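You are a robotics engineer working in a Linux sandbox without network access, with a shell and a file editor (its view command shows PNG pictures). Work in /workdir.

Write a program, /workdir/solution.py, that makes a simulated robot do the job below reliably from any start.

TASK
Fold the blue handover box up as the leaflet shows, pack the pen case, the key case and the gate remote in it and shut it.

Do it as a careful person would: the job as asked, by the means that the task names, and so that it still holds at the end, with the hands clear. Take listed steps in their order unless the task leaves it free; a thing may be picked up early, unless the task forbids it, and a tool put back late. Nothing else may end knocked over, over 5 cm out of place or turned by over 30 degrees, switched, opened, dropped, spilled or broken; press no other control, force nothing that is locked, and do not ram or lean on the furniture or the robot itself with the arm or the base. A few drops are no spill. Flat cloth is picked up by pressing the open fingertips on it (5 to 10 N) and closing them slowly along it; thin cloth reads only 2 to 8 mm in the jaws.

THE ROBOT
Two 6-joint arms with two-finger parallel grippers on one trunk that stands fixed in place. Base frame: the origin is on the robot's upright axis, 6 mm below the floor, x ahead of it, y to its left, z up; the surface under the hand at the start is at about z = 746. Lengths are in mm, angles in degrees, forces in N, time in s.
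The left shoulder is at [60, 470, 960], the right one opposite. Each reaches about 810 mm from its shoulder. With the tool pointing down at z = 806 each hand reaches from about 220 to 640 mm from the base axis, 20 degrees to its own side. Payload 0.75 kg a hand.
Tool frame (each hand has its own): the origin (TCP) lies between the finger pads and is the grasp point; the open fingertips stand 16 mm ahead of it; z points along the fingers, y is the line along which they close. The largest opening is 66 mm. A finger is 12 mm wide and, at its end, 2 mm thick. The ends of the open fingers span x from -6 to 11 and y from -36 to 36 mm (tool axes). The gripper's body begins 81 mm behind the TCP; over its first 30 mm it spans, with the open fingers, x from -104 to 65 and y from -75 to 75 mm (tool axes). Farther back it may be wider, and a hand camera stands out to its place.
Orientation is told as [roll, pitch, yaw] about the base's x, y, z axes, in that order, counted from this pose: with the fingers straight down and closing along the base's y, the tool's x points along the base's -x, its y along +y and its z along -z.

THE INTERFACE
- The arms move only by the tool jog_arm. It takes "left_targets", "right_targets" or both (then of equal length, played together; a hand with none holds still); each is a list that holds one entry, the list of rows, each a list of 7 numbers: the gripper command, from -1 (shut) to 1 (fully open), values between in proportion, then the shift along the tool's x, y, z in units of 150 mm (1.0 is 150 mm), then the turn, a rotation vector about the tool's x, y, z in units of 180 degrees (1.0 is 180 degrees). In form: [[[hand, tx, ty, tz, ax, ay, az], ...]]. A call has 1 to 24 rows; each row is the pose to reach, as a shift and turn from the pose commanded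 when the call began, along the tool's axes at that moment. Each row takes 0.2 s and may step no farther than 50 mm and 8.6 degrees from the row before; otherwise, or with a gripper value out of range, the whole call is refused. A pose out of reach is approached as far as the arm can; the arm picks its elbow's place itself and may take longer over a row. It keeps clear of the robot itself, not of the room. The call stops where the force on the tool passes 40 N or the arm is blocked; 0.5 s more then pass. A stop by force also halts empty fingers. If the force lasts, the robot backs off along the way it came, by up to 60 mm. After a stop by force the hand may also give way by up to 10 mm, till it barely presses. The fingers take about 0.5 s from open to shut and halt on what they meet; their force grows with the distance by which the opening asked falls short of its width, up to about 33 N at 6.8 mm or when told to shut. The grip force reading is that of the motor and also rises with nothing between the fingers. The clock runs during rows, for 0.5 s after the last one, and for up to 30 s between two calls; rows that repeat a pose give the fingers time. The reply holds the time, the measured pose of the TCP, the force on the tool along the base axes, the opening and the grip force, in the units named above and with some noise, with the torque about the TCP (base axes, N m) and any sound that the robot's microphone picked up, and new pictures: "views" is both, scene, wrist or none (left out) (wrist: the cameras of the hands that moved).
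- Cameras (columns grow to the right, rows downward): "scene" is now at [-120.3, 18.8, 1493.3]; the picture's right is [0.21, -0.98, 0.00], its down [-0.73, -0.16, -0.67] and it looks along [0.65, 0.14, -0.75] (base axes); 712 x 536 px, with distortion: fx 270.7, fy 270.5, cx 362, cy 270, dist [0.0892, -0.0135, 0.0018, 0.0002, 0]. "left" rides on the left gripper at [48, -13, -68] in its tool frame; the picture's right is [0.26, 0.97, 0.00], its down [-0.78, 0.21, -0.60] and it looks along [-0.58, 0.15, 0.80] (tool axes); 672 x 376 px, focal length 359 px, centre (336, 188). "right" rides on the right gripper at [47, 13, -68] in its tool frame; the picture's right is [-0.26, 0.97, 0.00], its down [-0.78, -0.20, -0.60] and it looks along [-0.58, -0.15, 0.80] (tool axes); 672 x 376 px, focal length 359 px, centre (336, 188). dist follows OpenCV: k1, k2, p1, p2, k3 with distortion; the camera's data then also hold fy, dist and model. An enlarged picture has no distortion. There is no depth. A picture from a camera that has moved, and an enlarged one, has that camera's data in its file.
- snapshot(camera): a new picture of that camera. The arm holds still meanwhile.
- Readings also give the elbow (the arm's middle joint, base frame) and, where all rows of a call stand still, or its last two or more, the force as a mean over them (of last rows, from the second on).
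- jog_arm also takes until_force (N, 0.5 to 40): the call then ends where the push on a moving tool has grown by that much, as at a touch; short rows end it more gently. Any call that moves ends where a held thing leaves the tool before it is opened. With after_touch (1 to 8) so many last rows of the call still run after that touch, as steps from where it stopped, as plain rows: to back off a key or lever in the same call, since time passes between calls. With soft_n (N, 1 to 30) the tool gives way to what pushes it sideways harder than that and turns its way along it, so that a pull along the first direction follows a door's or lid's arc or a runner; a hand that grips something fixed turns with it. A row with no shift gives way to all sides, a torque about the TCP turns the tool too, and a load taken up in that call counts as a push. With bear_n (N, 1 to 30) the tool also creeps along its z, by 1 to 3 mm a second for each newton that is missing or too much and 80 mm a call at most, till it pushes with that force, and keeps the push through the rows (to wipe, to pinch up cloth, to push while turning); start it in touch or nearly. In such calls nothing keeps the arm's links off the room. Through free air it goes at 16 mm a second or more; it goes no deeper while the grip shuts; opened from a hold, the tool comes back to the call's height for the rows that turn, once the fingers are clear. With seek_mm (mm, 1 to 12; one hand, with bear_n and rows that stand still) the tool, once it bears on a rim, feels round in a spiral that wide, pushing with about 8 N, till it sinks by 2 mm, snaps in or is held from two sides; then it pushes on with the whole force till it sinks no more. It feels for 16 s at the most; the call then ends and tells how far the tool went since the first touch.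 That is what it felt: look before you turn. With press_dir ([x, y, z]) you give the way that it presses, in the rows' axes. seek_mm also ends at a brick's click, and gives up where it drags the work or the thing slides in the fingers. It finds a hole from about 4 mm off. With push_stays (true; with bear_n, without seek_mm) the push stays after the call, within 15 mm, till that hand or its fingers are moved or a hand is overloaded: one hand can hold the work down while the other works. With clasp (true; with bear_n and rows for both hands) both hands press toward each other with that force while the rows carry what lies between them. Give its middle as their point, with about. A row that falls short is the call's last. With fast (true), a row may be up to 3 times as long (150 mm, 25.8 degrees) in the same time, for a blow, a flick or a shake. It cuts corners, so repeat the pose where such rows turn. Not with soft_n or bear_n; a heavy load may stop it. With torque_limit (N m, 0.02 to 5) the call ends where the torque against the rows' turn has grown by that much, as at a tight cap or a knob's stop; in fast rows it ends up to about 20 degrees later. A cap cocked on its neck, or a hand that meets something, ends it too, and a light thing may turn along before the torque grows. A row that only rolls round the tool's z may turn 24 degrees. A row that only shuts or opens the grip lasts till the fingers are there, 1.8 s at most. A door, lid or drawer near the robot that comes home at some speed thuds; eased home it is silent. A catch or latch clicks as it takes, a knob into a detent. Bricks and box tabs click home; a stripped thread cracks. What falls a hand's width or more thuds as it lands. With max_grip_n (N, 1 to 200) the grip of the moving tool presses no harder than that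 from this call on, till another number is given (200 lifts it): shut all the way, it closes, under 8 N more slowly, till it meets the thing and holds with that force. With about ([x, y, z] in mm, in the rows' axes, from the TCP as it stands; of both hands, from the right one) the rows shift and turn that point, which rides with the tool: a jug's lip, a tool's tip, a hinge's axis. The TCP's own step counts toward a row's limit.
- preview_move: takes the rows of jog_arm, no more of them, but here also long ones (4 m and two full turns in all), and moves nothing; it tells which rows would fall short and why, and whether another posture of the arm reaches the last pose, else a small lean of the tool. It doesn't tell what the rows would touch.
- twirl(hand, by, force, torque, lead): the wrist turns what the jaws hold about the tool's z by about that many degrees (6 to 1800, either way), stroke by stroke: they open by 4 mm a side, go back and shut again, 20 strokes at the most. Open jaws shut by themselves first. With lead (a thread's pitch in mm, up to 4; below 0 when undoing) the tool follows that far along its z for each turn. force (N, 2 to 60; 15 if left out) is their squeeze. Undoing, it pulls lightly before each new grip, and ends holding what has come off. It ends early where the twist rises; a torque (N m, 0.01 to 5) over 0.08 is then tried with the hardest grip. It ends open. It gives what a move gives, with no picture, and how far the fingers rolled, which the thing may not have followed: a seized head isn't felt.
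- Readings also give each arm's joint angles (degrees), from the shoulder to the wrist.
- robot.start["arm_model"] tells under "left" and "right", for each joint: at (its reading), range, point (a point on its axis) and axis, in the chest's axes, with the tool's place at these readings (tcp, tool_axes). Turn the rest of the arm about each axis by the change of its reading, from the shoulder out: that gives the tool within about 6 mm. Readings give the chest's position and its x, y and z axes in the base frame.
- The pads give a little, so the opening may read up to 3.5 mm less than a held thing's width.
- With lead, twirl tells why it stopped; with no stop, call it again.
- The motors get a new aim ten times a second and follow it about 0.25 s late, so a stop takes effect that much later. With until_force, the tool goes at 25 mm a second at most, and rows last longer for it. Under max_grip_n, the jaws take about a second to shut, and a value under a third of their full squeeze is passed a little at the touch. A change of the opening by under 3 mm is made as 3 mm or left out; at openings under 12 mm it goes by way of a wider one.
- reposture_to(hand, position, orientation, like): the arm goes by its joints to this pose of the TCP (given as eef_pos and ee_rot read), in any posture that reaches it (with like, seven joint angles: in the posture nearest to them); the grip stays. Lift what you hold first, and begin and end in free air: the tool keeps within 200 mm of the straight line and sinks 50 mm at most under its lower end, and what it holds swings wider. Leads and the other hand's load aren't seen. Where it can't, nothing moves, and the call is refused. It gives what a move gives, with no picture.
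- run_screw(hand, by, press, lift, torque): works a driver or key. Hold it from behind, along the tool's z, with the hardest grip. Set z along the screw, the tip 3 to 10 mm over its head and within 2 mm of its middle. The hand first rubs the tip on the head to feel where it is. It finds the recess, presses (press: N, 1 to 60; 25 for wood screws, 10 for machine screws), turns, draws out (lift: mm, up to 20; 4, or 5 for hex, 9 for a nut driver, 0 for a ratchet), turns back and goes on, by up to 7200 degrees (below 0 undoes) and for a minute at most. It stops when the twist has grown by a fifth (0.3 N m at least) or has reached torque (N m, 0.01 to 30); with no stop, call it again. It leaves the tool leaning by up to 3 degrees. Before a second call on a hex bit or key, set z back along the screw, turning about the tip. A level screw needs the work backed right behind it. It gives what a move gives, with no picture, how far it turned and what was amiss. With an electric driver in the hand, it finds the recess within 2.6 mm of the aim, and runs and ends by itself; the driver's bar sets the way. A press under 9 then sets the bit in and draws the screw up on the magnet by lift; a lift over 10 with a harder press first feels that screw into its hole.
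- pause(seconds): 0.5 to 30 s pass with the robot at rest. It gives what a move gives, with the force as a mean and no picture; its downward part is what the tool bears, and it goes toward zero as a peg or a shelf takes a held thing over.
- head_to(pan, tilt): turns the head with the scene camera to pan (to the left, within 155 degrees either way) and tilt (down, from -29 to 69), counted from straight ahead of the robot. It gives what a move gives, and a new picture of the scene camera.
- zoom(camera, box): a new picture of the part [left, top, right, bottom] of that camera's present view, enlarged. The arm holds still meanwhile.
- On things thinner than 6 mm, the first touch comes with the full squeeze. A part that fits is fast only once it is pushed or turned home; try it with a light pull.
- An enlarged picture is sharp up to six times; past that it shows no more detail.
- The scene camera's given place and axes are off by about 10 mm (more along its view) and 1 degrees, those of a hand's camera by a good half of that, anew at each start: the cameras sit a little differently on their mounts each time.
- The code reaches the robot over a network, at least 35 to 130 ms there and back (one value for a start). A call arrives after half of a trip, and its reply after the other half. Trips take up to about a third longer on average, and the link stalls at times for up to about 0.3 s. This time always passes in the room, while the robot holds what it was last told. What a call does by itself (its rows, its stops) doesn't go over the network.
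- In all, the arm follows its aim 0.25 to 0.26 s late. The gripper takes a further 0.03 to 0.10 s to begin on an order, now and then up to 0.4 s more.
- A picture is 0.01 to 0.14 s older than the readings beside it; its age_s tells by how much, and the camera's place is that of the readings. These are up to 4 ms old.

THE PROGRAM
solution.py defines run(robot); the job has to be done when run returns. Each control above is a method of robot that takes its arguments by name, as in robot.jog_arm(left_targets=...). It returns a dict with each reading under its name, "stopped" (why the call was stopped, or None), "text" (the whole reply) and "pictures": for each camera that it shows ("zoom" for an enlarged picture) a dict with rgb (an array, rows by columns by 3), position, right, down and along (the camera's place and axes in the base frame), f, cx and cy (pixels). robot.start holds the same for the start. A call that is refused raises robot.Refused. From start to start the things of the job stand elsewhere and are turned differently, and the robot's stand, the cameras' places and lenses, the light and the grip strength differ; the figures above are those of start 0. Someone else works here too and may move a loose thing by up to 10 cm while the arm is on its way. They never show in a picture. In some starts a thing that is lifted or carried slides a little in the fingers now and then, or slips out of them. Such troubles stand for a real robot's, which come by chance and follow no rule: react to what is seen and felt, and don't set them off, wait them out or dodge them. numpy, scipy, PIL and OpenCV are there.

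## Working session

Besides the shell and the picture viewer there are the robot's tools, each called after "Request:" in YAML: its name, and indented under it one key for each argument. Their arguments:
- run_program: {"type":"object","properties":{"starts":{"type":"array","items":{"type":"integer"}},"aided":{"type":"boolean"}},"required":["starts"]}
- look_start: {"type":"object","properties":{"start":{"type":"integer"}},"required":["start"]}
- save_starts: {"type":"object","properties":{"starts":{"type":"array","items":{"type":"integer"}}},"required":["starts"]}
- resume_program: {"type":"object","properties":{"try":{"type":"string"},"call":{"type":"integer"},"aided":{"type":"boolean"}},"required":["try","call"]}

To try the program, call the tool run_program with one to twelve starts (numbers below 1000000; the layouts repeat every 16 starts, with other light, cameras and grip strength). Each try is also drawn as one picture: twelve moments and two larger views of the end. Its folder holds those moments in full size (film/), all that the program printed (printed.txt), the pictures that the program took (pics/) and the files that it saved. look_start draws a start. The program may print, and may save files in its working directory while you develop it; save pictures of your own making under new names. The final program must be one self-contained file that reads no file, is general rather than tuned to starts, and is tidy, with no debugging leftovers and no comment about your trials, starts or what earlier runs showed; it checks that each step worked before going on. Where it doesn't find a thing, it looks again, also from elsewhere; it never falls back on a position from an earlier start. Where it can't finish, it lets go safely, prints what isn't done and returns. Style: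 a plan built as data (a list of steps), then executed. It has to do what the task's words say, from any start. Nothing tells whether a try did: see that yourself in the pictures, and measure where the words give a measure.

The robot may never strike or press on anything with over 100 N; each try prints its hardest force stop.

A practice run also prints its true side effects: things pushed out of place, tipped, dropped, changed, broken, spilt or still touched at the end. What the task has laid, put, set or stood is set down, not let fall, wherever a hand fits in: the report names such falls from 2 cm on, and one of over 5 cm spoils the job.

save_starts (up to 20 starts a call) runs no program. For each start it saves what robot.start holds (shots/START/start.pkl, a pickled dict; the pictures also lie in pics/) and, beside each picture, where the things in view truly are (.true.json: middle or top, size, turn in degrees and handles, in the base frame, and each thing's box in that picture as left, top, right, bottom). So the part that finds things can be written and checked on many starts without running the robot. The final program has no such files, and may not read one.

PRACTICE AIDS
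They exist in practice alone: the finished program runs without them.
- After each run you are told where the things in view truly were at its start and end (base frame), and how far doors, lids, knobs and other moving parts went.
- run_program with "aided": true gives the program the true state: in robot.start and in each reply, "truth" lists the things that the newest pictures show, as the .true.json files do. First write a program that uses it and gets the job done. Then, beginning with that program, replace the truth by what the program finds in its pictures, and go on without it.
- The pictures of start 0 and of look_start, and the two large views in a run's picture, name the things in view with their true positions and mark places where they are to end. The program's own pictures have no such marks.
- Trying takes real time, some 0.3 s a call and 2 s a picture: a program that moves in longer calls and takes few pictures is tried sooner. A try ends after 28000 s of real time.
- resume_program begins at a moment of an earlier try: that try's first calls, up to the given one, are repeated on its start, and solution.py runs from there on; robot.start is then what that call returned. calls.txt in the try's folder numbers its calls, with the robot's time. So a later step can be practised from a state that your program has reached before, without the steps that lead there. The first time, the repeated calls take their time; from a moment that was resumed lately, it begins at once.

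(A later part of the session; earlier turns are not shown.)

```bash
cd /workdir && cp solution.py final_v1.py && cp -r src src_ctx17 && cat src/a_geom.py src/b_arm.py
```

```text
import itertools
import re

import cv2
import numpy as np
from scipy.ndimage import binary_fill_holes, binary_opening, grey_erosion
from scipy.optimize import least_squares
from scipy.spatial import ConvexHull
from scipy.spatial.transform import Rotation

# ---------------------------------------------------------------- poses

X, Y, Z = np.eye(3)
TOOL_DOWN = np.diag([-1.0, 1.0, -1.0])


def vec(*values):
    return np.array(values, float)


def norm(v):
    return float(np.linalg.norm(v))


def unit(v):
    v = np.asarray(v, float)
    return v / (np.linalg.norm(v, axis=-1, keepdims=True) + 1e-12)


def sin(degrees):
    return np.sin(np.radians(degrees))


def cos(degrees):
    return np.cos(np.radians(degrees))


def wrap(degrees, period=360.0):
    return (degrees + period / 2) % period - period / 2


def heading(v):
    return float(np.degrees(np.arctan2(v[1], v[0])))


def spin(rotvec):
    """Rotation matrix of a rotation vector in degrees."""
    return cv2.Rodrigues(np.radians(np.asarray(rotvec, float)))[0]


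def rotvec_of(R):
    return Rotation.from_matrix(R[:3, :3]).as_rotvec(degrees=True)


def pose(R=np.eye(3), p=(0, 0, 0)):
    T = np.eye(4)
    T[:3, :3], T[:3, 3] = R, p
    return T


def shift(p):
    return pose(p=p)


def inverse(T):
    return pose(T[:3, :3].T, -T[:3, :3].T @ T[:3, 3])


def apply(T, points):
    """Points moved by a pose, or by each of a stack of poses."""
    if T.ndim > 2:
        return points @ T[..., :3, :3].swapaxes(-1, -2) + T[..., None, :3, 3]
    return np.asarray(points, float) @ T[:3, :3].T + T[:3, 3]


def about(point, axis, degrees):
    """Turn about the line through point along axis."""
    R = spin(np.asarray(axis, float) * degrees)
    return pose(R, point - R @ point)


def small_pose(v):
    """Pose from a shift in mm and a rotation vector in degrees."""
    return pose(spin(v[3:]), v[:3])


def pose_vector(T):
    return np.concatenate([T[:3, 3], rotvec_of(T)])


def blend(A, B, share):
    return A @ small_pose(pose_vector(inverse(A) @ B) * share)


def tool_axes(along, closing):
    """Tool orientation with the fingers along one direction and the jaws closing along another."""
    z = unit(along)
    y = unit(closing - z * np.dot(closing, z))
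    return np.stack([np.cross(y, z), y, z], axis=1)


def squared(axes):
    """The rotation matrix nearest to rounded axes."""
    u, _, v = np.linalg.svd(axes)
    return u @ v


def sections(*slices):
    """Corners of a convex solid that is given as slices of (z, x range, y range)."""
    return np.array([(x, y, z) for z, xs, ys in slices for x in xs for y in ys], float)


def block(xs, ys, zs):
    return sections(*[(z, xs, ys) for z in zs])


def rounded(corners, radius):
    """Points on the solid grown by radius."""
    return (np.asarray(corners)[:, None] + radius * unit(block(*[(-1, 0, 1)] * 3))).reshape(-1, 3)


def planes_of(corners):
    return np.unique(ConvexHull(corners).equations.round(4), axis=0)


def outside(planes, points):
    """About how far each point lies outside the convex solid with these faces."""
    return np.tensordot(planes, np.insert(points, 3, 1, axis=-1), (1, -1)).max(0)


def level(T):
    return pose(spin(Z * heading(T[:3, 0])), T[:3, 3])


# ---------------------------------------------------------------- arms

class Trouble(Exception):
    """A step did not work."""


OPEN = 66.0
TIP = vec(4.7, 0.0, 16.0)
JOINT_LOW = vec(-170, -100, 24, -170, 12, -170)
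JOINT_HIGH = vec(170, 67, 170, 170, 122, 170)
# A joint rests short of its command by these weights of [weight, way, way * |load|], in degrees.
LAG_GUESS = np.array([[0, 0.15, 0], [-0.155, 0.25, 0.08], [-0.13, 0.15, 0.13],
                      [-0.3, 0.15, 0], [-0.3, 0.25, 0], [0, 0.2, 0]])
LAG_DOUBT = np.array([[0.01, 0.03, 0.01], [0.04, 0.1, 0.03], [0.05, 0.1, 0.04],
                      [0.2, 0.04, 0.05], [0.2, 0.04, 0.05], [0.01, 0.04, 0.01]])
# Degrees by which each joint gives under one newton metre.
GIVE = vec(0.95, 0.216, 0.22, 3.0, 0.7, 3.0)
# The robot stops at a force reading of 40 N, which includes the joints' friction.
FORCE_CEILING = 32.0


def fingertip(finger, opening):
    """End of one finger's pad (finger is +1 or -1, or 0 for the middle) in the tool frame."""
    return TIP + Y * finger * opening / 2


def tool_at(point, R, finger=0, opening=0.0):
    """Tool pose with orientation R that puts a fingertip at point."""
    return pose(R, point - R @ fingertip(finger, opening))


# A finger, with y counted from its pad; then the rail, the body and the cameras of a hand.
FINGER = sections((16, (-0.25, 9.73), (0.03, 1.72)), (-16, (-11.58, 16.12), (3.07, 15.6)),
                  (-46, (-23, 23), (6, 23)), (-72, (-23, 23), (8.5, 26)))
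BODY = [sections((-72, (-22, 22), (-75, 75)), (-100, (-22, 22), (-75, 75))),
        sections((-90, (-40, 40), (-40, 40)), (-230, (-40, 40), (-40, 40))),
        sections((-100, (-106, -30), (-23, 23)), (-145, (-106, -30), (-23, 23))),
        sections((-64, (40, 69), (-26, 0)), (-92, (40, 69), (-26, 0)))]
FINGER_PLANES, BODY_PLANES = planes_of(FINGER), [planes_of(part) for part in BODY]


class Goal:
    """A tool pose and opening, and the force that one of the fingertips is to exert there."""

    def __init__(self, T, opening, force=(0, 0, 0), finger=0):
        self.T, self.opening = T, opening
        self.wrench = np.concatenate([force, np.cross(T[:3, :3] @ fingertip(finger, opening), force)])


class Arm:
    """One arm: its kinematics, the errors of its readings, and the lag of its soft joints."""

    def __init__(self, robot, side):
        self.robot, self.side, self.partner = robot, side, None
        model = robot.start["arm_model"][side]
        points = np.array(model["point"]) + robot.start["chest position"]
        self.shoulder = points[1]
        upper = points[3] - points[1]
        self.upper = norm(upper)
        self.crook = heading(vec(upper[2], upper @ unit(np.cross(model["axis"][1], Z)))) - model["at"][1]
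        self.fore = norm(points[5] - points[3])
        self.hand = norm(np.subtract(model["tcp"], model["point"][5]))
        self.offsets, self.base = np.zeros(6), np.zeros(3)
        self.reply = robot.start
        self.command = pose(squared(np.transpose(model["tool_axes"])), np.add(model["tcp"], robot.start["chest position"]))
        self.mount = inverse(self.command) @ camera_pose(robot.start["pictures"][side])
        self.signs = np.sign((self.links(self.angles(self.command))[1] * np.delete(model["axis"], 2, axis=0)).sum(1))
        self.aim = self.joints()
        self.way, self.lead, self.trim, self.wrench = np.zeros((4, 6))
        self.grip, self.astray, self.clicks = OPEN, True, 0
        self.lag = LAG_GUESS.copy()
        self.lag_cov = np.array([np.diag(d ** 2) for d in LAG_DOUBT])

    def links(self, q):
        """Points and axes of the joints, and the tool pose, as the motors reckon them."""
        turn = spin(Z * q[0])
        elbow = self.shoulder + turn @ spin(Y * (q[1] + self.crook)) @ Z * self.upper
        fore = turn @ spin(Y * (q[1] + q[2])) @ spin(Z * q[3])
        wrist = elbow + fore[:, 2] * self.fore
        R = fore @ spin(Y * q[4]) @ spin(Z * q[5])
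        points = np.array([self.shoulder, self.shoulder, elbow, wrist, wrist, wrist])
        axes = np.array([Z, turn[:, 1], turn[:, 1], fore[:, 2], fore[:, 1], R[:, 2]])
        return points, axes, pose(R, wrist + R[:, 2] * self.hand)

    def angles(self, T):
        """Inverse of links, for a pose or a stack of poses."""
        reach = T[..., :3, 3] - T[..., :3, 2] * self.hand - self.shoulder
        waist, out, up = np.arctan2(reach[..., 1], reach[..., 0]), np.hypot(reach[..., 0], reach[..., 1]), reach[..., 2]
        bend = np.arccos(np.clip((out ** 2 + up ** 2 - self.upper ** 2 - self.fore ** 2) / (2 * self.upper * self.fore), -1, 1))
        lean = np.arctan2(out, up) - np.arctan2(self.fore * np.sin(bend), self.upper + self.fore * np.cos(bend))
        xy = (T[..., 0, :3] + 1j * T[..., 1, :3]) * np.exp(-1j * waist)[..., None]
        zx = (T[..., 2, :3] + 1j * xy.real) * np.exp(-1j * (lean + bend))[..., None]
        x, y, z = zx.imag, xy.imag, zx.real
        wrist = np.arctan2(y[..., 2], x[..., 2]), np.arccos(np.clip(z[..., 2], -1, 1)), np.arctan2(z[..., 1], -z[..., 0])
        return np.degrees(np.stack([waist, lean, bend, *wrist], axis=-1)) + self.crook * vec(0, -1, 1, 0, 0, 0)

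    def load(self, q):
        """Rough torque of the arm's own weight on each joint, in N m."""
        points, axes, T = self.links(q)
        weights = [(1, 7.8, 0.3 * points[1] + 0.7 * points[2]), (2, 7.2, 0.38 * points[2] + 0.62 * points[3]),
                   (5, 7.2, apply(T, (-8, 0, -108)))]
        torque = np.zeros(6)
        for last, newtons, centre in weights:
            torque[:last + 1] += (np.cross(centre - points, -Z * newtons) * axes).sum(1)[:last + 1] / 1000
        return torque

    def joints(self):
        """The joint readings, made finer by the reading of the tool's place."""
        q = self.signs * np.delete(self.reply[self.side + "_joint angles"], 2)
        points, axes, T = self.links(q)
        J = np.radians(np.cross(axes, T[:3, 3] - points))
        return q + J @ np.linalg.solve(J.T @ J + 6 * np.eye(3), self.reply[self.side + "_eef_pos"] - T[:3, 3])

    def reposture(self, T):
        """Go to a pose by the joints; afterwards the commanded pose is known exactly."""
        turn = Rotation.from_matrix(T[:3, :3] @ TOOL_DOWN).as_euler("xyz", degrees=True)
        like = np.insert(self.signs * self.angles(T), 2, 0)
        self.hear(self.robot.reposture_to(hand=self.side, position=T[:3, 3].tolist(), orientation=turn.tolist(), like=like.tolist()))
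        self.command, self.aim = T, self.joints()
        self.way, self.trim, self.wrench = np.zeros((3, 6))
        self.lead, self.astray = self.angles(T) - self.aim, False

    def true_pose(self, q):
        return shift(self.base) @ self.links(q + self.offsets)[2]

    def solve(self, T):
        return self.angles(shift(-self.base) @ T) - self.offsets

    def margin(self, T):
        """Degrees by which the joints stay inside their range at this pose, or at each of a stack of poses."""
        q = self.solve(T)
        return np.minimum(q - JOINT_LOW, JOINT_HIGH - q).min(-1)

    def clearance(self, points, T, opening=None):
        """How far the hand stays from these points at this pose; without an opening, the fingers do not count."""
        local = apply(inverse(T), points) * (1, np.sign(self.shoulder[1]), 1)
        gaps = [outside(planes, local) for planes in BODY_PLANES]
        if opening is not None:
            gaps.append(outside(FINGER_PLANES, np.column_stack([local[:, 0], np.abs(local[:, 1]) - opening / 2, local[:, 2]])))
        return np.min(gaps, initial=99.0)

    def hand_parts(self, T, opening):
        """Corners of the convex parts of the hand at this pose, the two fingers first."""
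        fingers = [(FINGER + Y * opening / 2) * (1, finger, 1) for finger in (1, -1)]
        return [apply(T, part * (1, np.sign(self.shoulder[1]), 1)) for part in fingers + BODY]

    def solids(self):
        """Corners of the convex parts of the hand and the arm as they stand."""
        joints = self.links(self.joints() + self.offsets)[0] + self.base
        return self.hand_parts(self.tool, self.opening) + [rounded(joints[1:3], 42), rounded(joints[2:4], 42)]

    @property
    def tool(self):
        return self.true_pose(self.joints())

    @property
    def target(self):
        return self.true_pose(self.aim)

    @property
    def opening(self):
        return self.reply[self.side + "_opening"]

    @property
    def force(self):
        return np.array(self.reply[self.side + "_contact_force"])

    def tip(self, finger=0):
        return apply(self.tool, fingertip(finger, self.opening))

    def compliance(self, way):
        """Millimetres by which the tool gives in this direction under one newton."""
        points, axes, T = self.links(self.aim)
        return np.radians(GIVE) @ (np.cross(axes, T[:3, 3] - points) @ way) ** 2 / 1000

    def lag_terms(self, q, effort=0.0):
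        weight = self.load(q)
        return np.stack([weight, self.way, self.way * np.abs(weight - effort)], axis=1)

    def learn_lag(self):
        """Refine the lag model from where a move through free air came to rest."""
        q = self.joints()
        terms, lags = self.lag_terms(q), self.angles(self.command) - q
        for j in np.flatnonzero(np.abs(self.way) > 0.99):
            gain = self.lag_cov[j] @ terms[j] / (terms[j] @ self.lag_cov[j] @ terms[j] + 0.12 ** 2)
            self.lag[j] += gain * np.clip(lags[j] - self.lag[j] @ terms[j], -0.6, 0.6)
            self.lag_cov[j] -= np.outer(gain, terms[j] @ self.lag_cov[j])

    def steps_along(self, goals, pace, turn):
        """Joint angles, opening and wrench, row by row, along straight lines through goals."""
        steps, T, grip, wrench = [], self.target, self.grip, self.wrench
        for goal in goals:
            if self.margin(goal.T) < min(-5, self.margin(T) - 1):
                raise Trouble(f"the {self.side} arm cannot reach its next pose")
            move = pose_vector(inverse(T) @ goal.T)
            count = max(1, int(np.ceil(max(norm(move[:3]) / pace, norm(move[3:]) / turn))))
            for share in np.arange(1, count + 1) / count:
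                steps.append((self.solve(blend(T, goal.T, share)), grip + (goal.opening - grip) * share,
                              wrench + (goal.wrench - wrench) * share))
            T, grip, wrench = goal.T, goal.opening, goal.wrench
        return steps

    def advance(self, step):
        """Move the commanded pose on by a row, ahead of the joints by their lag and give. Returns the lead still owed."""
        q, self.grip, self.wrench = step
        self.way, self.aim = np.clip(self.way + (q - self.aim) / 0.08, -1, 1), q
        points, axes, T = self.links(q)
        levers = np.hstack([np.cross(axes, T[:3, 3] - points), axes]) / 1000
        effort = levers @ self.wrench
        lags = self.lag * self.lag_terms(q, effort)
        friction = lags[:, 1:].sum(1)
        felt = np.linalg.lstsq(levers, friction / GIVE, rcond=0.01)[0][:3]
        share = max([0.0] + [s for s in np.linspace(0, 1, 11) if norm(self.wrench[:3] + s * felt) < FORCE_CEILING])
        lead = lags[:, 0] + share * friction + GIVE * effort + self.trim
        self.lead = self.lead + (lead - self.lead) / max(1.0, np.abs(lead - self.lead).max() / 0.8)
        self.command = self.links(q + self.lead)[2]
        return np.abs(lead - self.lead).max()

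    def recover(self):
        """After a stop, reckon the commanded pose from the force on the tool."""
        self.aim, self.astray = self.joints(), True
        self.way, self.trim, self.wrench = np.zeros((3, 6))
        points, axes, T = self.links(self.aim)
        effort = -np.cross(axes, T[:3, 3] - points) @ self.force / 1000 - axes @ self.reply[self.side + "_torque"]
        self.lead = (self.lag[:, 0] * self.load(self.aim) + GIVE * effort) * (1, 1, 1, 0, 0, 0)
        self.command = self.links(self.aim + self.lead)[2]

    def resume(self):
        """Take up again the push that a stop of the other arm has cancelled."""
        step = self.aim, self.grip, self.wrench
        self.recover()
        if step[2].any():
            self.play([step] * 2)

    def hear(self, reply):
        self.reply = self.partner.reply = reply
        self.clicks += str(reply.get("heard")).count("click")

    def hold(self, seconds):
        self.hear(self.robot.pause(seconds=seconds))

    def play(self, steps, **options):
        """Run steps. A stop is trouble, unless something has merely left the jaws."""
        steps = list(steps)
        while steps:
            rows, sent, origin = [], [], inverse(self.command)
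            length = 24 if len(steps) > 32 or len(steps) < 23 else len(steps) - 9
            while steps and len(rows) < length:
                sent.append(steps[0])
                if self.advance(steps[0]) < 0.01 or len(steps) > 1:
                    steps.pop(0)
                move = pose_vector(origin @ self.command)
                rows.append([float(np.clip(2 * self.grip / OPEN - 1, -1, 1)), *(move[:3] / 150).tolist(), *(move[3:] / 180).tolist()])
            self.hear(self.robot.jog_arm(**{self.side + "_targets": [rows]}, **options))
            servo_log(self, options)  #DEV
            if self.reply["stopped"] or re.search("commanded pose|out of reach", self.reply["text"]):
                slip = re.search(r"row (\d+).*left the tool", self.reply["text"])
                self.recover()
                if not slip:
                    self.partner.recover()
                    raise Trouble(f"the {self.side} arm was stopped")
                self.partner.resume()
                steps = sent[min(int(slip[1]), len(sent)) - 1:] + steps

    def follow(self, goals, pace=8.0, turn=4.0, **options):
        self.play(self.steps_along(goals, pace, turn), **options)

    def move(self, T, opening=None, pace=8.0, turn=4.0, **options):
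        self.follow([Goal(T, self.grip if opening is None else opening)], pace, turn, **options)

    def jaws(self, opening, rows=2, **options):
        self.play([(self.aim, opening, self.wrench)] * rows, **options)

    def raised(self, T, height):
        """The pose lifted till the whole hand is at this height or more, and eased where the arm cannot reach that."""
        q = self.solve(T)
        T = shift(Z * max(0.0, height - np.vstack(self.hand_parts(T, OPEN))[:, 2].min())) @ T
        while self.solve(T)[2] < JOINT_LOW[2]:
            T = shift(-3 * unit((T[:3, 3] - T[:3, 2] * self.hand - self.shoulder) * (1, 1, 0))) @ T
        return self.true_pose(np.clip(q + wrap(self.solve(T) - q), JOINT_LOW - 2, JOINT_HIGH + 2))

    def route(self, goal, height, count):
        """Poses from above where the hand is to above goal, with the joints turning evenly."""
        ends = [self.solve(self.raised(T, height)) for T in (self.target, goal)]
        return [self.raised(self.true_pose(q), height) for q in np.linspace(*ends, count + 1)]

    def swing(self, goal, opening, height):
        """Go to goal through free air, with the whole hand at this height or more on the way."""
        if self.margin(goal) < -5:
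            raise Trouble(f"the {self.side} arm cannot reach its next pose")
        self.trim, self.wrench = np.zeros((2, 6))
        if self.astray or np.abs(self.aim - self.joints()).max() > 40:
            self.move(self.raised(self.target, height + 10), pace=15)
            self.reposture(self.links(self.aim)[2])
        fine = self.route(goal, height, 20)
        moves = [pose_vector(inverse(a) @ b) for a, b in zip(fine, fine[1:])]
        count = 1 + int(20 * max(max(norm(m[:3]) / 36, norm(m[3:]) / 6.5) for m in moves))
        steps = self.steps_along([Goal(fine[0], self.grip)], 25, 6)
        steps += [(self.solve(T), grip, self.wrench)
                  for T, grip in zip(self.route(goal, height, count), np.linspace(self.grip, opening, count + 1))][1:]
        count = 2 + int(norm(pose_vector(inverse(goal) @ fine[-1]) * (1, 1, 1, 5, 5, 5)) / 16)
        steps += [(self.solve(blend(fine[-1], goal, sin(90 * share))), opening, self.wrench) for share in np.arange(1, count + 1) / count]
        self.play(steps + steps[-1:])
        self.learn_lag()

    def ease(self, *shares):
        """Lessen the push without moving."""
        self.play([(self.aim, self.grip, self.wrench * share) for share in shares])

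    def unload(self):
        """Take the push off the fingertips where they are, so that nothing jerks when they leave."""
        if self.wrench[2] < -18:
            self.ease(0.8, 0.65)
        here = self.tool
        self.follow([Goal(here, self.grip, Z * self.wrench[2] * share) for share in (0.8, 0.8, 0.3, 0.3, 0, 0)])

    def withdraw(self, distance, opening=None):
        """Draw the hand back along its fingers."""
        self.move(self.raised(self.target @ shift(-Z * distance), 0), opening, pace=12)

    def settle(self, within=1.5, tries=4):
        """Lean on the command till the tool is within so many millimetres of its target."""
        for _ in range(tries):
            miss = pose_vector(inverse(self.target) @ self.tool)
            print('   settle', self.side, miss) if VERBOSE else 0  #DEV
            if norm(miss[:3]) < within and norm(miss[3:]) < within / 2:
                return
            short = self.aim - self.joints()
            against = short * self.way < -0.08
            self.way = np.where(against, np.sign(short) * 0.5, self.way)
            self.trim = self.trim + np.where(against, 0, np.clip(short, -2, 2))
            self.jaws(self.grip, rows=1)
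```

```bash
cd /workdir && cat src/c_box.py src/e_cell.py
```

```text
# ---------------------------------------------------------------- the box
# Box frame: origin in the middle of the floor panel, y toward the lid, z up.

CARD = 3.0
SIDE_X, WALL_Y, EAR_Y, WING_X = 94.0, 79.0, 75.5, 89.7
SIDE_H, WALL_H, WING_H = 50.8, 51.5, 42.8


def mirrored(half):
    return half + [(-x, y) for x, y in reversed(half)]


def blank_panels():
    """name: (parent, a point on the crease, the crease's axis, outline), all on the flat blank."""
    panels = {
        "floor": (None, None, None, mirrored([(94, -79), (94, 79)])),
        "front": ("floor", (0, -79), -X, mirrored([(95.7, -130.5), (95.7, -79)])),
        "top": ("front", (0, -130.5), -X, mirrored([(90.8, -137.2), (91, -130.5)])),
        "inner": ("top", (0, -137.2), -X, mirrored([(33.8, -185.8), (36.2, -188.8), (67.3, -188.8),
                                                    (69.4, -185.8), (88.2, -185.8), (90.8, -137.2)])),
        "back": ("floor", (0, 79), X, mirrored([(94.3, 79), (94.3, 130.5)])),
        "lid": ("back", (0, 130.5), X, mirrored([(90, 130.5), (90, 278.4)])),
        "flap": ("lid", (0, 278.4), X, mirrored([(84.9, 278.4), (73.2, 321.2)])),
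    }
    for s in (-1, 1):
        def outline(*points):
            return [(s * x, y) for x, y in points][::s]

        panels["side", s] = ("floor", (s * SIDE_X, 0), -s * Y, outline((94, -75.7), (144.8, -75.7), (144.8, 75.7), (94, 75.7)))
        panels["front ear", s] = (("side", s), (0, -EAR_Y), -X,
                                  outline((97, -75.5), (97, -135.5), (133, -135.5), (142.9, -115.3), (142.9, -75.5)))
        panels["back ear", s] = (("side", s), (0, EAR_Y), X,
                                 outline((142.9, 75.5), (142.9, 114.2), (133, 134), (97, 134), (97, 75.5)))
        panels["wing", s] = ("lid", (s * WING_X, 0), -s * Y,
                             outline((90, 136.6), (98, 138.4), (106.2, 143.8), (114.5, 152.6), (122.9, 165.1),
                                     (132.5, 183.3), (132.5, 254.9), (90, 271.6)))
    return panels


PANELS = blank_panels()
NAMES = list(PANELS)
OUTLINES = [np.array(p[3], np.float32) for p in PANELS.values()]
SLOTS = [np.array([(s * 33.5, -74.9), (s * 33.5, -70.3), (s * 70, -70.3), (s * 70, -74.9)][::s], np.float32) for s in (-1, 1)]


def panel_map():
    """Which panel lies at each half millimetre of the flat blank (-1 for none)."""
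    chart = np.full((1200, 800), -1, np.int32)
    for index, outline in list(enumerate(OUTLINES)) + [(-1, slot) for slot in SLOTS]:
        cv2.fillPoly(chart, [np.round((outline + 200) * 2).astype(np.int32)], index)
    return chart


PANEL_MAP = panel_map()


def panel_at(points):
    cells = np.clip(np.round((points[..., :2] + 200) * 2), 0, (799, 1199)).astype(int)
    return PANEL_MAP[cells[..., 1], cells[..., 0]]


def edge_samples():
    """Samples along the outlines: panel, whether the card is cut there, place, and outward direction."""
    samples = []
    for index, outline in list(enumerate(OUTLINES)) + [(0, slot) for slot in SLOTS]:
        for a, b in zip(outline, np.roll(outline, -1, axis=0)):
            count = int(norm(b - a) / 3)
            out = unit(vec(b[1] - a[1], a[0] - b[0]))
            for share in (np.arange(count) + 0.5) / max(count, 1):
                point = a + (b - a) * share
                samples.append((index, panel_at(point + out) < 0, *point, 0, *out, 0))
    samples = np.array(samples)
    return samples[:, 0].astype(int), samples[:, 1] > 0, samples[:, 2:5], samples[:, 5:]


EDGE_PANEL, EDGE_CUT, EDGE_POINT, EDGE_OUT = edge_samples()


def face_points(outline):
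    """Points all over a panel, its rim included."""
    rim = [np.linspace(a, b, 2 + int(norm(b - a) / 3)) for a, b in zip(outline, np.roll(outline, -1, axis=0))]
    grid = np.mgrid[-150:150:4, -190:324:4].reshape(2, -1).T.astype(float)
    inside = grid[[cv2.pointPolygonTest(outline, tuple(point), False) > 0 for point in grid]]
    return np.pad(np.vstack(rim + [inside]), ((0, 0), (0, 1)))


FACE_POINTS = [face_points(outline) for outline in OUTLINES]


def carried_by(name):
    """Indices of the panels that move with this panel's crease."""
    return [NAMES.index(name)] + [i for child in NAMES if PANELS[child][0] == name for i in carried_by(child)]


class Box:
    """Pose of the box and the angles of its creases."""

    def __init__(self, T, folds=None):
        self.T = T
        self.folds = dict(folds or dict.fromkeys(NAMES[1:], 0.0))

    def folded(self, changes):
        return Box(self.T, {**self.folds, **changes})

    def at(self, x, y, z):
        return apply(self.T, (x, y, z))

    def frames(self):
        """For each panel, the pose that takes flat blank coordinates to the room."""
        frames = {"floor": self.T}
        for name in NAMES[1:]:
            parent, point, axis, _ = PANELS[name]
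            frames[name] = frames[parent] @ about(vec(*point, 0), axis, self.folds[name])
        return frames

    def crease(self, name, along=0.0):
        """Frame at a crease, in the box's frame: on the parent panel's inner face, x toward that panel, y along the crease."""
        parent, point, axis, _ = PANELS[name]
        flat = pose(np.stack([np.cross(axis, Z), axis, Z], axis=1), vec(*point, CARD / 2) + np.abs(axis) * along)
        return inverse(self.T) @ self.frames()[parent] @ flat

    def solids(self):
        """Corners of each panel in the box's frame."""
        frames = Box(np.eye(4), self.folds).frames().values()
        return [apply(T, np.pad(outline, ((0, 0), (0, 1)))) for T, outline in zip(frames, OUTLINES)]

    def rim(self):
        """Points along the cut edges and round the floor, in the box's frame."""
        frames = np.array(list(Box(np.eye(4), self.folds).frames().values()))[EDGE_PANEL]
        points = apply(frames, EDGE_POINT[:, None])[:, 0]
        return np.vstack([points[EDGE_CUT][::9], points[EDGE_PANEL == 0][::7], self.solids()[0]])

    def points(self, without=()):
        """Points all over the card, but for the panels with these indices."""
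        return np.vstack([apply(T, FACE_POINTS[index]) for index, T in enumerate(self.frames().values()) if index not in without])

    def raised_points(self, without=()):
        """Points all over the card that stands up from the table."""
        points = self.points(without)
        return points[points[:, 2] > self.T[2, 3] + 2.5]

    def cast(self, eye, rays):
        """First panel that each ray from eye meets (-1 for none), and how many ray lengths away."""
        panel, depth = np.full(len(rays), -1), np.full(len(rays), np.inf)
        for index, T in enumerate(self.frames().values()):
            origin, way = apply(inverse(T), eye), rays @ T[:3, :3]
            along = (np.sign(origin[2]) * CARD / 2 - origin[2]) / (way[:, 2] + 1e-9)
            hit = (along > 0) & (along < depth) & (panel_at(origin + way * along[:, None]) == index)
            panel[hit], depth[hit] = index, along[hit]
        return panel, depth


# ---------------------------------------------------------------- the work place

TABLE_GUESS = 742.0
MAT = block((-210, 210), (-210, 210), (0,))
MAT_GRID = np.insert(np.mgrid[-212:213:4, -208:209:4].T, 2, 0, axis=2)
TABLE_ROUND_MAT = block((-232, 400), (-480, 480), (-50, 50))
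TRAY_FLOOR = 5.0
TRAY_RIM = [block(xs, ys, (TRAY_FLOOR, 10)) for s in (-1, 1)
            for xs, ys in (((84 * s, 90 * s), (-105, 105)), ((-90, 90), (99 * s, 105 * s)))]
# What the hands and the box keep clear of. The robot's own plate is given from between its shoulders.
EMPTY_TRAY = block((-90, 90), (-105, 105), (-50, 10))
LOADED_TRAY = np.vstack([EMPTY_TRAY, block((-80, 80), (-80, 80), (25,))])
LEAFLET_STAND = sections((-50, (-25, 300), (-320, 320)), (275, (95, 300), (-320, 320)))
ROBOT_PLATE = block((-80, 122), (-600, 600), (-185, -110))
SHOULDER = block((-75, 75), (-75, 75), (-110, 60))


class Cell:
    """The robot, and what it knows of the things on the table."""

    def __init__(self, robot):
        self.robot = robot
        self.arms = self.left, self.right = Arm(robot, "left"), Arm(robot, "right")
        self.left.partner, self.right.partner = self.right, self.left
        self.head = robot.start["pictures"]["scene"]
        self.head_pose = camera_pose(self.head)
        self.table = TABLE_GUESS
        self.box = Box(shift((425, 100, TABLE_GUESS)))
        self.table_top = self.tray = self.hold = None
        self.obstacles, self.white, self.sides = {}, {}, [("side", -1), ("side", 1)]
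        self.map_robot()

    def plate(self):
        return ROBOT_PLATE + np.mean([arm.shoulder + arm.base for arm in self.arms], axis=0)

    def map_robot(self):
        self.obstacles["plate"] = planes_of(self.plate())
        self.obstacles.update({arm.side: planes_of(SHOULDER + arm.shoulder + arm.base) for arm in self.arms})

    def head_view(self, picture):
        view = View(picture, self.head_pose)
        view.hide(self.left.solids() + self.right.solids() + [self.plate()])
        return view

    def overview(self):
        return self.head_view(self.robot.snapshot(camera="scene")["pictures"]["scene"])

    def close_up(self, points):
        """Enlarged picture from the head that holds all these points."""
        pixels = View(self.head, self.head_pose).project(points)
        size = self.head["rgb"].shape[1::-1]
        corners = np.clip([pixels.min(0) - 7, pixels.max(0) + 8], 0, size)
        return self.head_view(self.robot.zoom(camera="scene", box=[int(v) for v in corners.ravel()])["pictures"]["zoom"])

    def hand_view(self, arm):
        return View(self.robot.snapshot(camera=arm.side)["pictures"][arm.side], arm.tool @ arm.mount)

    def table_colour(self, views):
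        """Colour of the bare table in these pictures of one camera."""
        around = np.vstack([view.from_above(view.rgb, self.box.T[:3, 3] - (150, 500, 0), (200, 70), 5) for view in views]).reshape(-1, 3)
        return np.median(around[(np.ptp(around, axis=1) < 0.33 * around.max(1)) & (around.max(1) > 80)], axis=0)

    def free_arms(self):
        return [arm for arm in self.arms if not self.hold or arm is not self.hold.arm]

    def gaps(self, points):
        """How far these points, or each set in a stack of them, stay from each of the things round the box."""
        return np.array([outside(planes, points).min(-1) for planes in self.obstacles.values()])

    def room(self, points):
        return self.gaps(points).min(0, initial=99.0)

    def go(self, arm, goal, opening, least=30):
        """Swing an arm to goal, as low as the box and the things round it allow, but this far above the table."""
        card = self.box.raised_points()[::3]

        def gap(height):
            return min(min(arm.clearance(card, T, OPEN) - 12, self.room(np.vstack(arm.hand_parts(T, OPEN))))
                       for T in arm.route(goal, height, 16))

        arm.swing(goal, opening, max(self.table + np.arange(least, 300, 25), key=lambda height: min(8, gap(height)) - height / 50))

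    def park(self, *arms):
        """Take arms up and to their own sides, out of the head's view."""
        for arm in arms:
            rest = pose(TOOL_DOWN, arm.shoulder + vec(250, np.sign(arm.shoulder[1]) * 60, 110))
            if norm((rest - arm.target)[:3, 3]) > 60:
                self.go(arm, rest, OPEN, 70)

    def sight_blank(self):
        """Pose of the flat blank as the head sees it."""
        found = find_box(self.overview(), [self.box], 600)
        if found is None:
            raise Trouble("the flat blank is not in view")
        view = self.close_up(apply(found.T, EDGE_POINT))
        view.T = inverse(found.T) @ self.head_pose
        if fit_camera(view) is None:
            raise Trouble("the blank's outline does not fit")
        return self.head_pose @ inverse(view.T)

    def box_view(self, loose):
        spread = self.box.folded({name: angles[0] for name, angles in loose.items()})
        return self.close_up(apply(self.box.T, np.vstack(self.box.solids() + spread.solids())))

    def glance(self, loose, least=0):
        """Fit the model of the box to a new picture. Returns whether that worked, with so much seen of each loose panel."""
        view = self.box_view(loose)
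        box = track(view, self.box, loose)
        seen = Edges(view, box).agree(110) and all(Edges(view, box, carried_by(name)).agree(least, 0.3) for name in loose)
        looked(self, view, box, loose, seen)  #DEV
        if seen:
            self.box = box
        return seen

    def look(self, loose=None):
        """Bring the model of the box up to date: as things are, then with the hands away, then searching all round."""
        loose = loose or {}
        if self.glance(loose, 12):
            return
        self.park(*self.free_arms())
        if self.glance(loose):
            return
        guesses = [self.box.folded({name: np.quantile(angles, share) for name, angles in loose.items()})
                   for share in (0.1, 0.3, 0.5) if loose]
        self.box = find_box(self.overview(), [self.box] + guesses, 350) or self.box
        if not self.glance(loose):
            raise Trouble("the box does not look as it should")

    def angle(self, name, low, high):
        """Look, and tell the angle of a crease that may be anywhere in this range."""
        self.look({name: (low, high)})
        return self.box.folds[name]

    def check_box(self):
        """Make sure that the box still lies where it did."""
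        view = self.box_view({})
        box = track(view, self.box, {})
        edges, moved = Edges(view, box), norm(pose_vector(inverse(self.box.T) @ box.T))
        looked(self, view, box, None, edges.agree(0) and moved < 3)  #DEV
        if len(edges.points) > 110 and (moved > 3 or not edges.agree(0)):
            raise Trouble("the box was moved")


def find_the_blank(cell):
    """Find the flat blank, and take the table's height and the head's tilt from it."""
    T = cell.sight_blank()
    cell.box = Box(level(T))
    cell.head_pose = cell.box.T @ inverse(T) @ cell.head_pose
    cell.table = T[2, 3] - CARD / 2


def find_mat(cell, view, hue, saturation, brightness):
    """Pose of the brown mat under the box, with x away from the robot."""
    brown = (hue > 21) & (hue < 50) & (saturation > 0.2)
    pale = ~brown & (view.card < 0.3) & (brightness > 0.65)
    score, mat = outline_fit(view, 1.0 * brown - pale, [MAT], cell.box.at(0, 0, -CARD / 2), 220, 5.0, range(-50, 40, 2), 20)
    print('map', round(score, 2), mat[:2, 3], round(heading(mat[:, 0])))  #DEV
    if score < 0.1:
        raise Trouble("the mat was not found")
    pixels = view.project(apply(mat, MAT_GRID))
    brown, hue, saturation = [view.sample(np.float32(image), pixels, 0) for image in (brown, hue, saturation)]
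    # The table's rim is brown too, so the mat's near edge is taken from the mat's own shade.
    own = (brown > 0.9) & (np.abs(hue - np.median(hue[brown > 0.9])) < 3.5) & (saturation < np.median(saturation[brown > 0.9]) + 0.09)
    return mat @ shift(X * (208 + MAT_GRID[binary_opening(own, np.ones((3, 3)))][:, 0].min(initial=-165)))


def find_stand(view, mat, saturation):
    """Pose of the foot of the leaflet's stand: the longest straight edge at which the mat's colour ends behind the box."""
    def edge(T):
        pixels = view.project(apply(T, np.insert(np.mgrid[-6:7:12, -200:201:4].T, 2, 0, axis=2)))
        before, behind = view.sample(saturation, pixels, 0).T
        return (np.clip(before - behind, 0, 0.15) * (view.sample(view.card, pixels, 1).max(1) < 0.3)).sum() + 0.01 * (before - behind).sum()

    return max((mat @ pose(spin(Z * turn)) @ shift(X * foot) for turn in range(-15, 16) for foot in range(100, 230, 2)), key=edge)


def find_tray(view, mat, hue, saturation):
    """Glare bleaches the tray's rim, but it stays a line of stronger yellow than what lies beside it."""
    rim = (cv2.morphologyEx(saturation, cv2.MORPH_TOPHAT, np.ones((9, 9))) > 0.04) & (hue > 18) & (hue < 75)
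    score, tray = outline_fit(view, 2.0 * rim - 1, TRAY_RIM, mat[:3, 3], 560, 3.0, range(0, 180, 3), 6)
    print('tray', round(score, 2), tray[:2, 3], round(heading(tray[:, 0])))  #DEV
    if score < 0.3:
        raise Trouble("the tray was not found")
    return tray


def map_the_table(cell):
    """Find the mat, the leaflet's stand behind it and the tray, to keep the hands and the box clear of those two."""
    view = cell.close_up(block((210, 800), (-480, 620), (cell.table,)))
    cell.white["scene"] = cell.table_colour([view])
    hue, saturation, brightness = view.colours(cell.white["scene"])
    mat = find_mat(cell, view, hue, saturation, brightness)
    cell.tray, cell.table_top = find_tray(view, mat, hue, saturation), planes_of(apply(mat, TABLE_ROUND_MAT))
    cell.obstacles["tray"] = planes_of(apply(cell.tray, LOADED_TRAY))
    cell.obstacles["stand"] = planes_of(apply(find_stand(view, mat, saturation), LEAFLET_STAND))
    cell.dbg = mat, find_stand(view, mat, saturation); print('mat', mat[:2, 3], 'stand', pose_vector(inverse(mat) @ cell.dbg[1])[[0, 5]])  #DEV


def look_round(cell):
    """Find the things of the job; where one does not show, look again with the head turned elsewhere."""
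    cell.park(*cell.arms)
    for pan, tilt in ((8, 48), (-15, 48), (30, 48), (8, 36), (8, 60)):
        cell.head = cell.robot.head_to(pan=pan, tilt=tilt)["pictures"]["scene"]
        cell.head_pose = camera_pose(cell.head)
        try:
            find_the_blank(cell)
            map_the_table(cell)
            return
        except Trouble as trouble:
            print(f"Looking again, since {trouble}")
    raise Trouble("the things of the job were not all found")


def survey_poses(cell, arm, centre):
    """Varied tool poses from which the hand camera looks at a point."""
    out = unit((centre - arm.shoulder) * (1, 1, 0))
    across = np.cross(Z, out)
    poses = []
    for lean, cant, yaw, distance in ((0, 0, 0, 380), (20, 20, 60, 330), (50, -15, 130, 340), (20, -20, 90, 300),
                                      (-10, 15, 10, 290), (15, -15, -60, 380), (35, 15, -110, 300)):
        for extra in range(0, 60, 5):
            R = spin(-across * (lean + extra * 0.4)) @ spin(out * cant) @ spin(Z * (heading(out) + yaw)) @ TOOL_DOWN
            sight = R @ unit(arm.mount[:3, 2] - 0.15 * arm.mount[:3, 1])
            T = pose(R, centre - out * extra * 2 - sight * (distance + 3 * extra) - R @ arm.mount[:3, 3])
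            T[2, 3] = max(T[2, 3], cell.table + 130, 990 if T[0, 3] < 280 else 0)
            if arm.margin(T) > 8 and cell.room(np.vstack(arm.hand_parts(T, OPEN))) > 40:
                poses.append(T)
                break
    return poses


def calibrate(cell, side):
    """Find the arm's joint offsets and camera mount from pictures of the flat blank."""
    arm = getattr(cell, side)
    shots = []
    cell.look()
    for T in survey_poses(cell, arm, cell.box.at(0, 40, 0)):
        cell.go(arm, T, OPEN, 90)
        shots.append((arm.joints(), cell.hand_view(arm)))
    cell.park(arm)
    cell.check_box()
    cell.white[side] = cell.table_colour([view for _, view in shots])
    arm.mount = mount = fit_mount([view for _, view in shots], arm.mount)
    for _ in range(2):
        fits = []
        for q, view in shots:
            view.T = inverse(cell.box.T) @ arm.true_pose(q) @ arm.mount
            weight = fit_camera(view)
            if weight is not None:
                fits.append((q, cell.box.T @ view.T, weight))

        def misfit(x):
            arm.offsets, arm.base, arm.mount = x[:6], x[6:9], about(TIP, x[9:], 1) @ mount
            return np.concatenate([x / np.repeat((2.5, 15, 0.2), (6, 3, 3))] + [
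                weight @ pose_vector(inverse(T) @ arm.true_pose(q) @ arm.mount) for q, T, weight in fits])

        misses = misfit(least_squares(misfit, np.zeros(12), loss="soft_l1").x)[12:]
    print('calib', side, len(shots), len(fits), arm.offsets, arm.base, np.abs(misses).reshape(-1, 6).max(1))  #DEV
    if len(fits) < 4 or np.median(np.abs(misses)) > 2:
        raise Trouble(f"the {side} hand's pictures of the blank do not agree")
    cell.map_robot()
```

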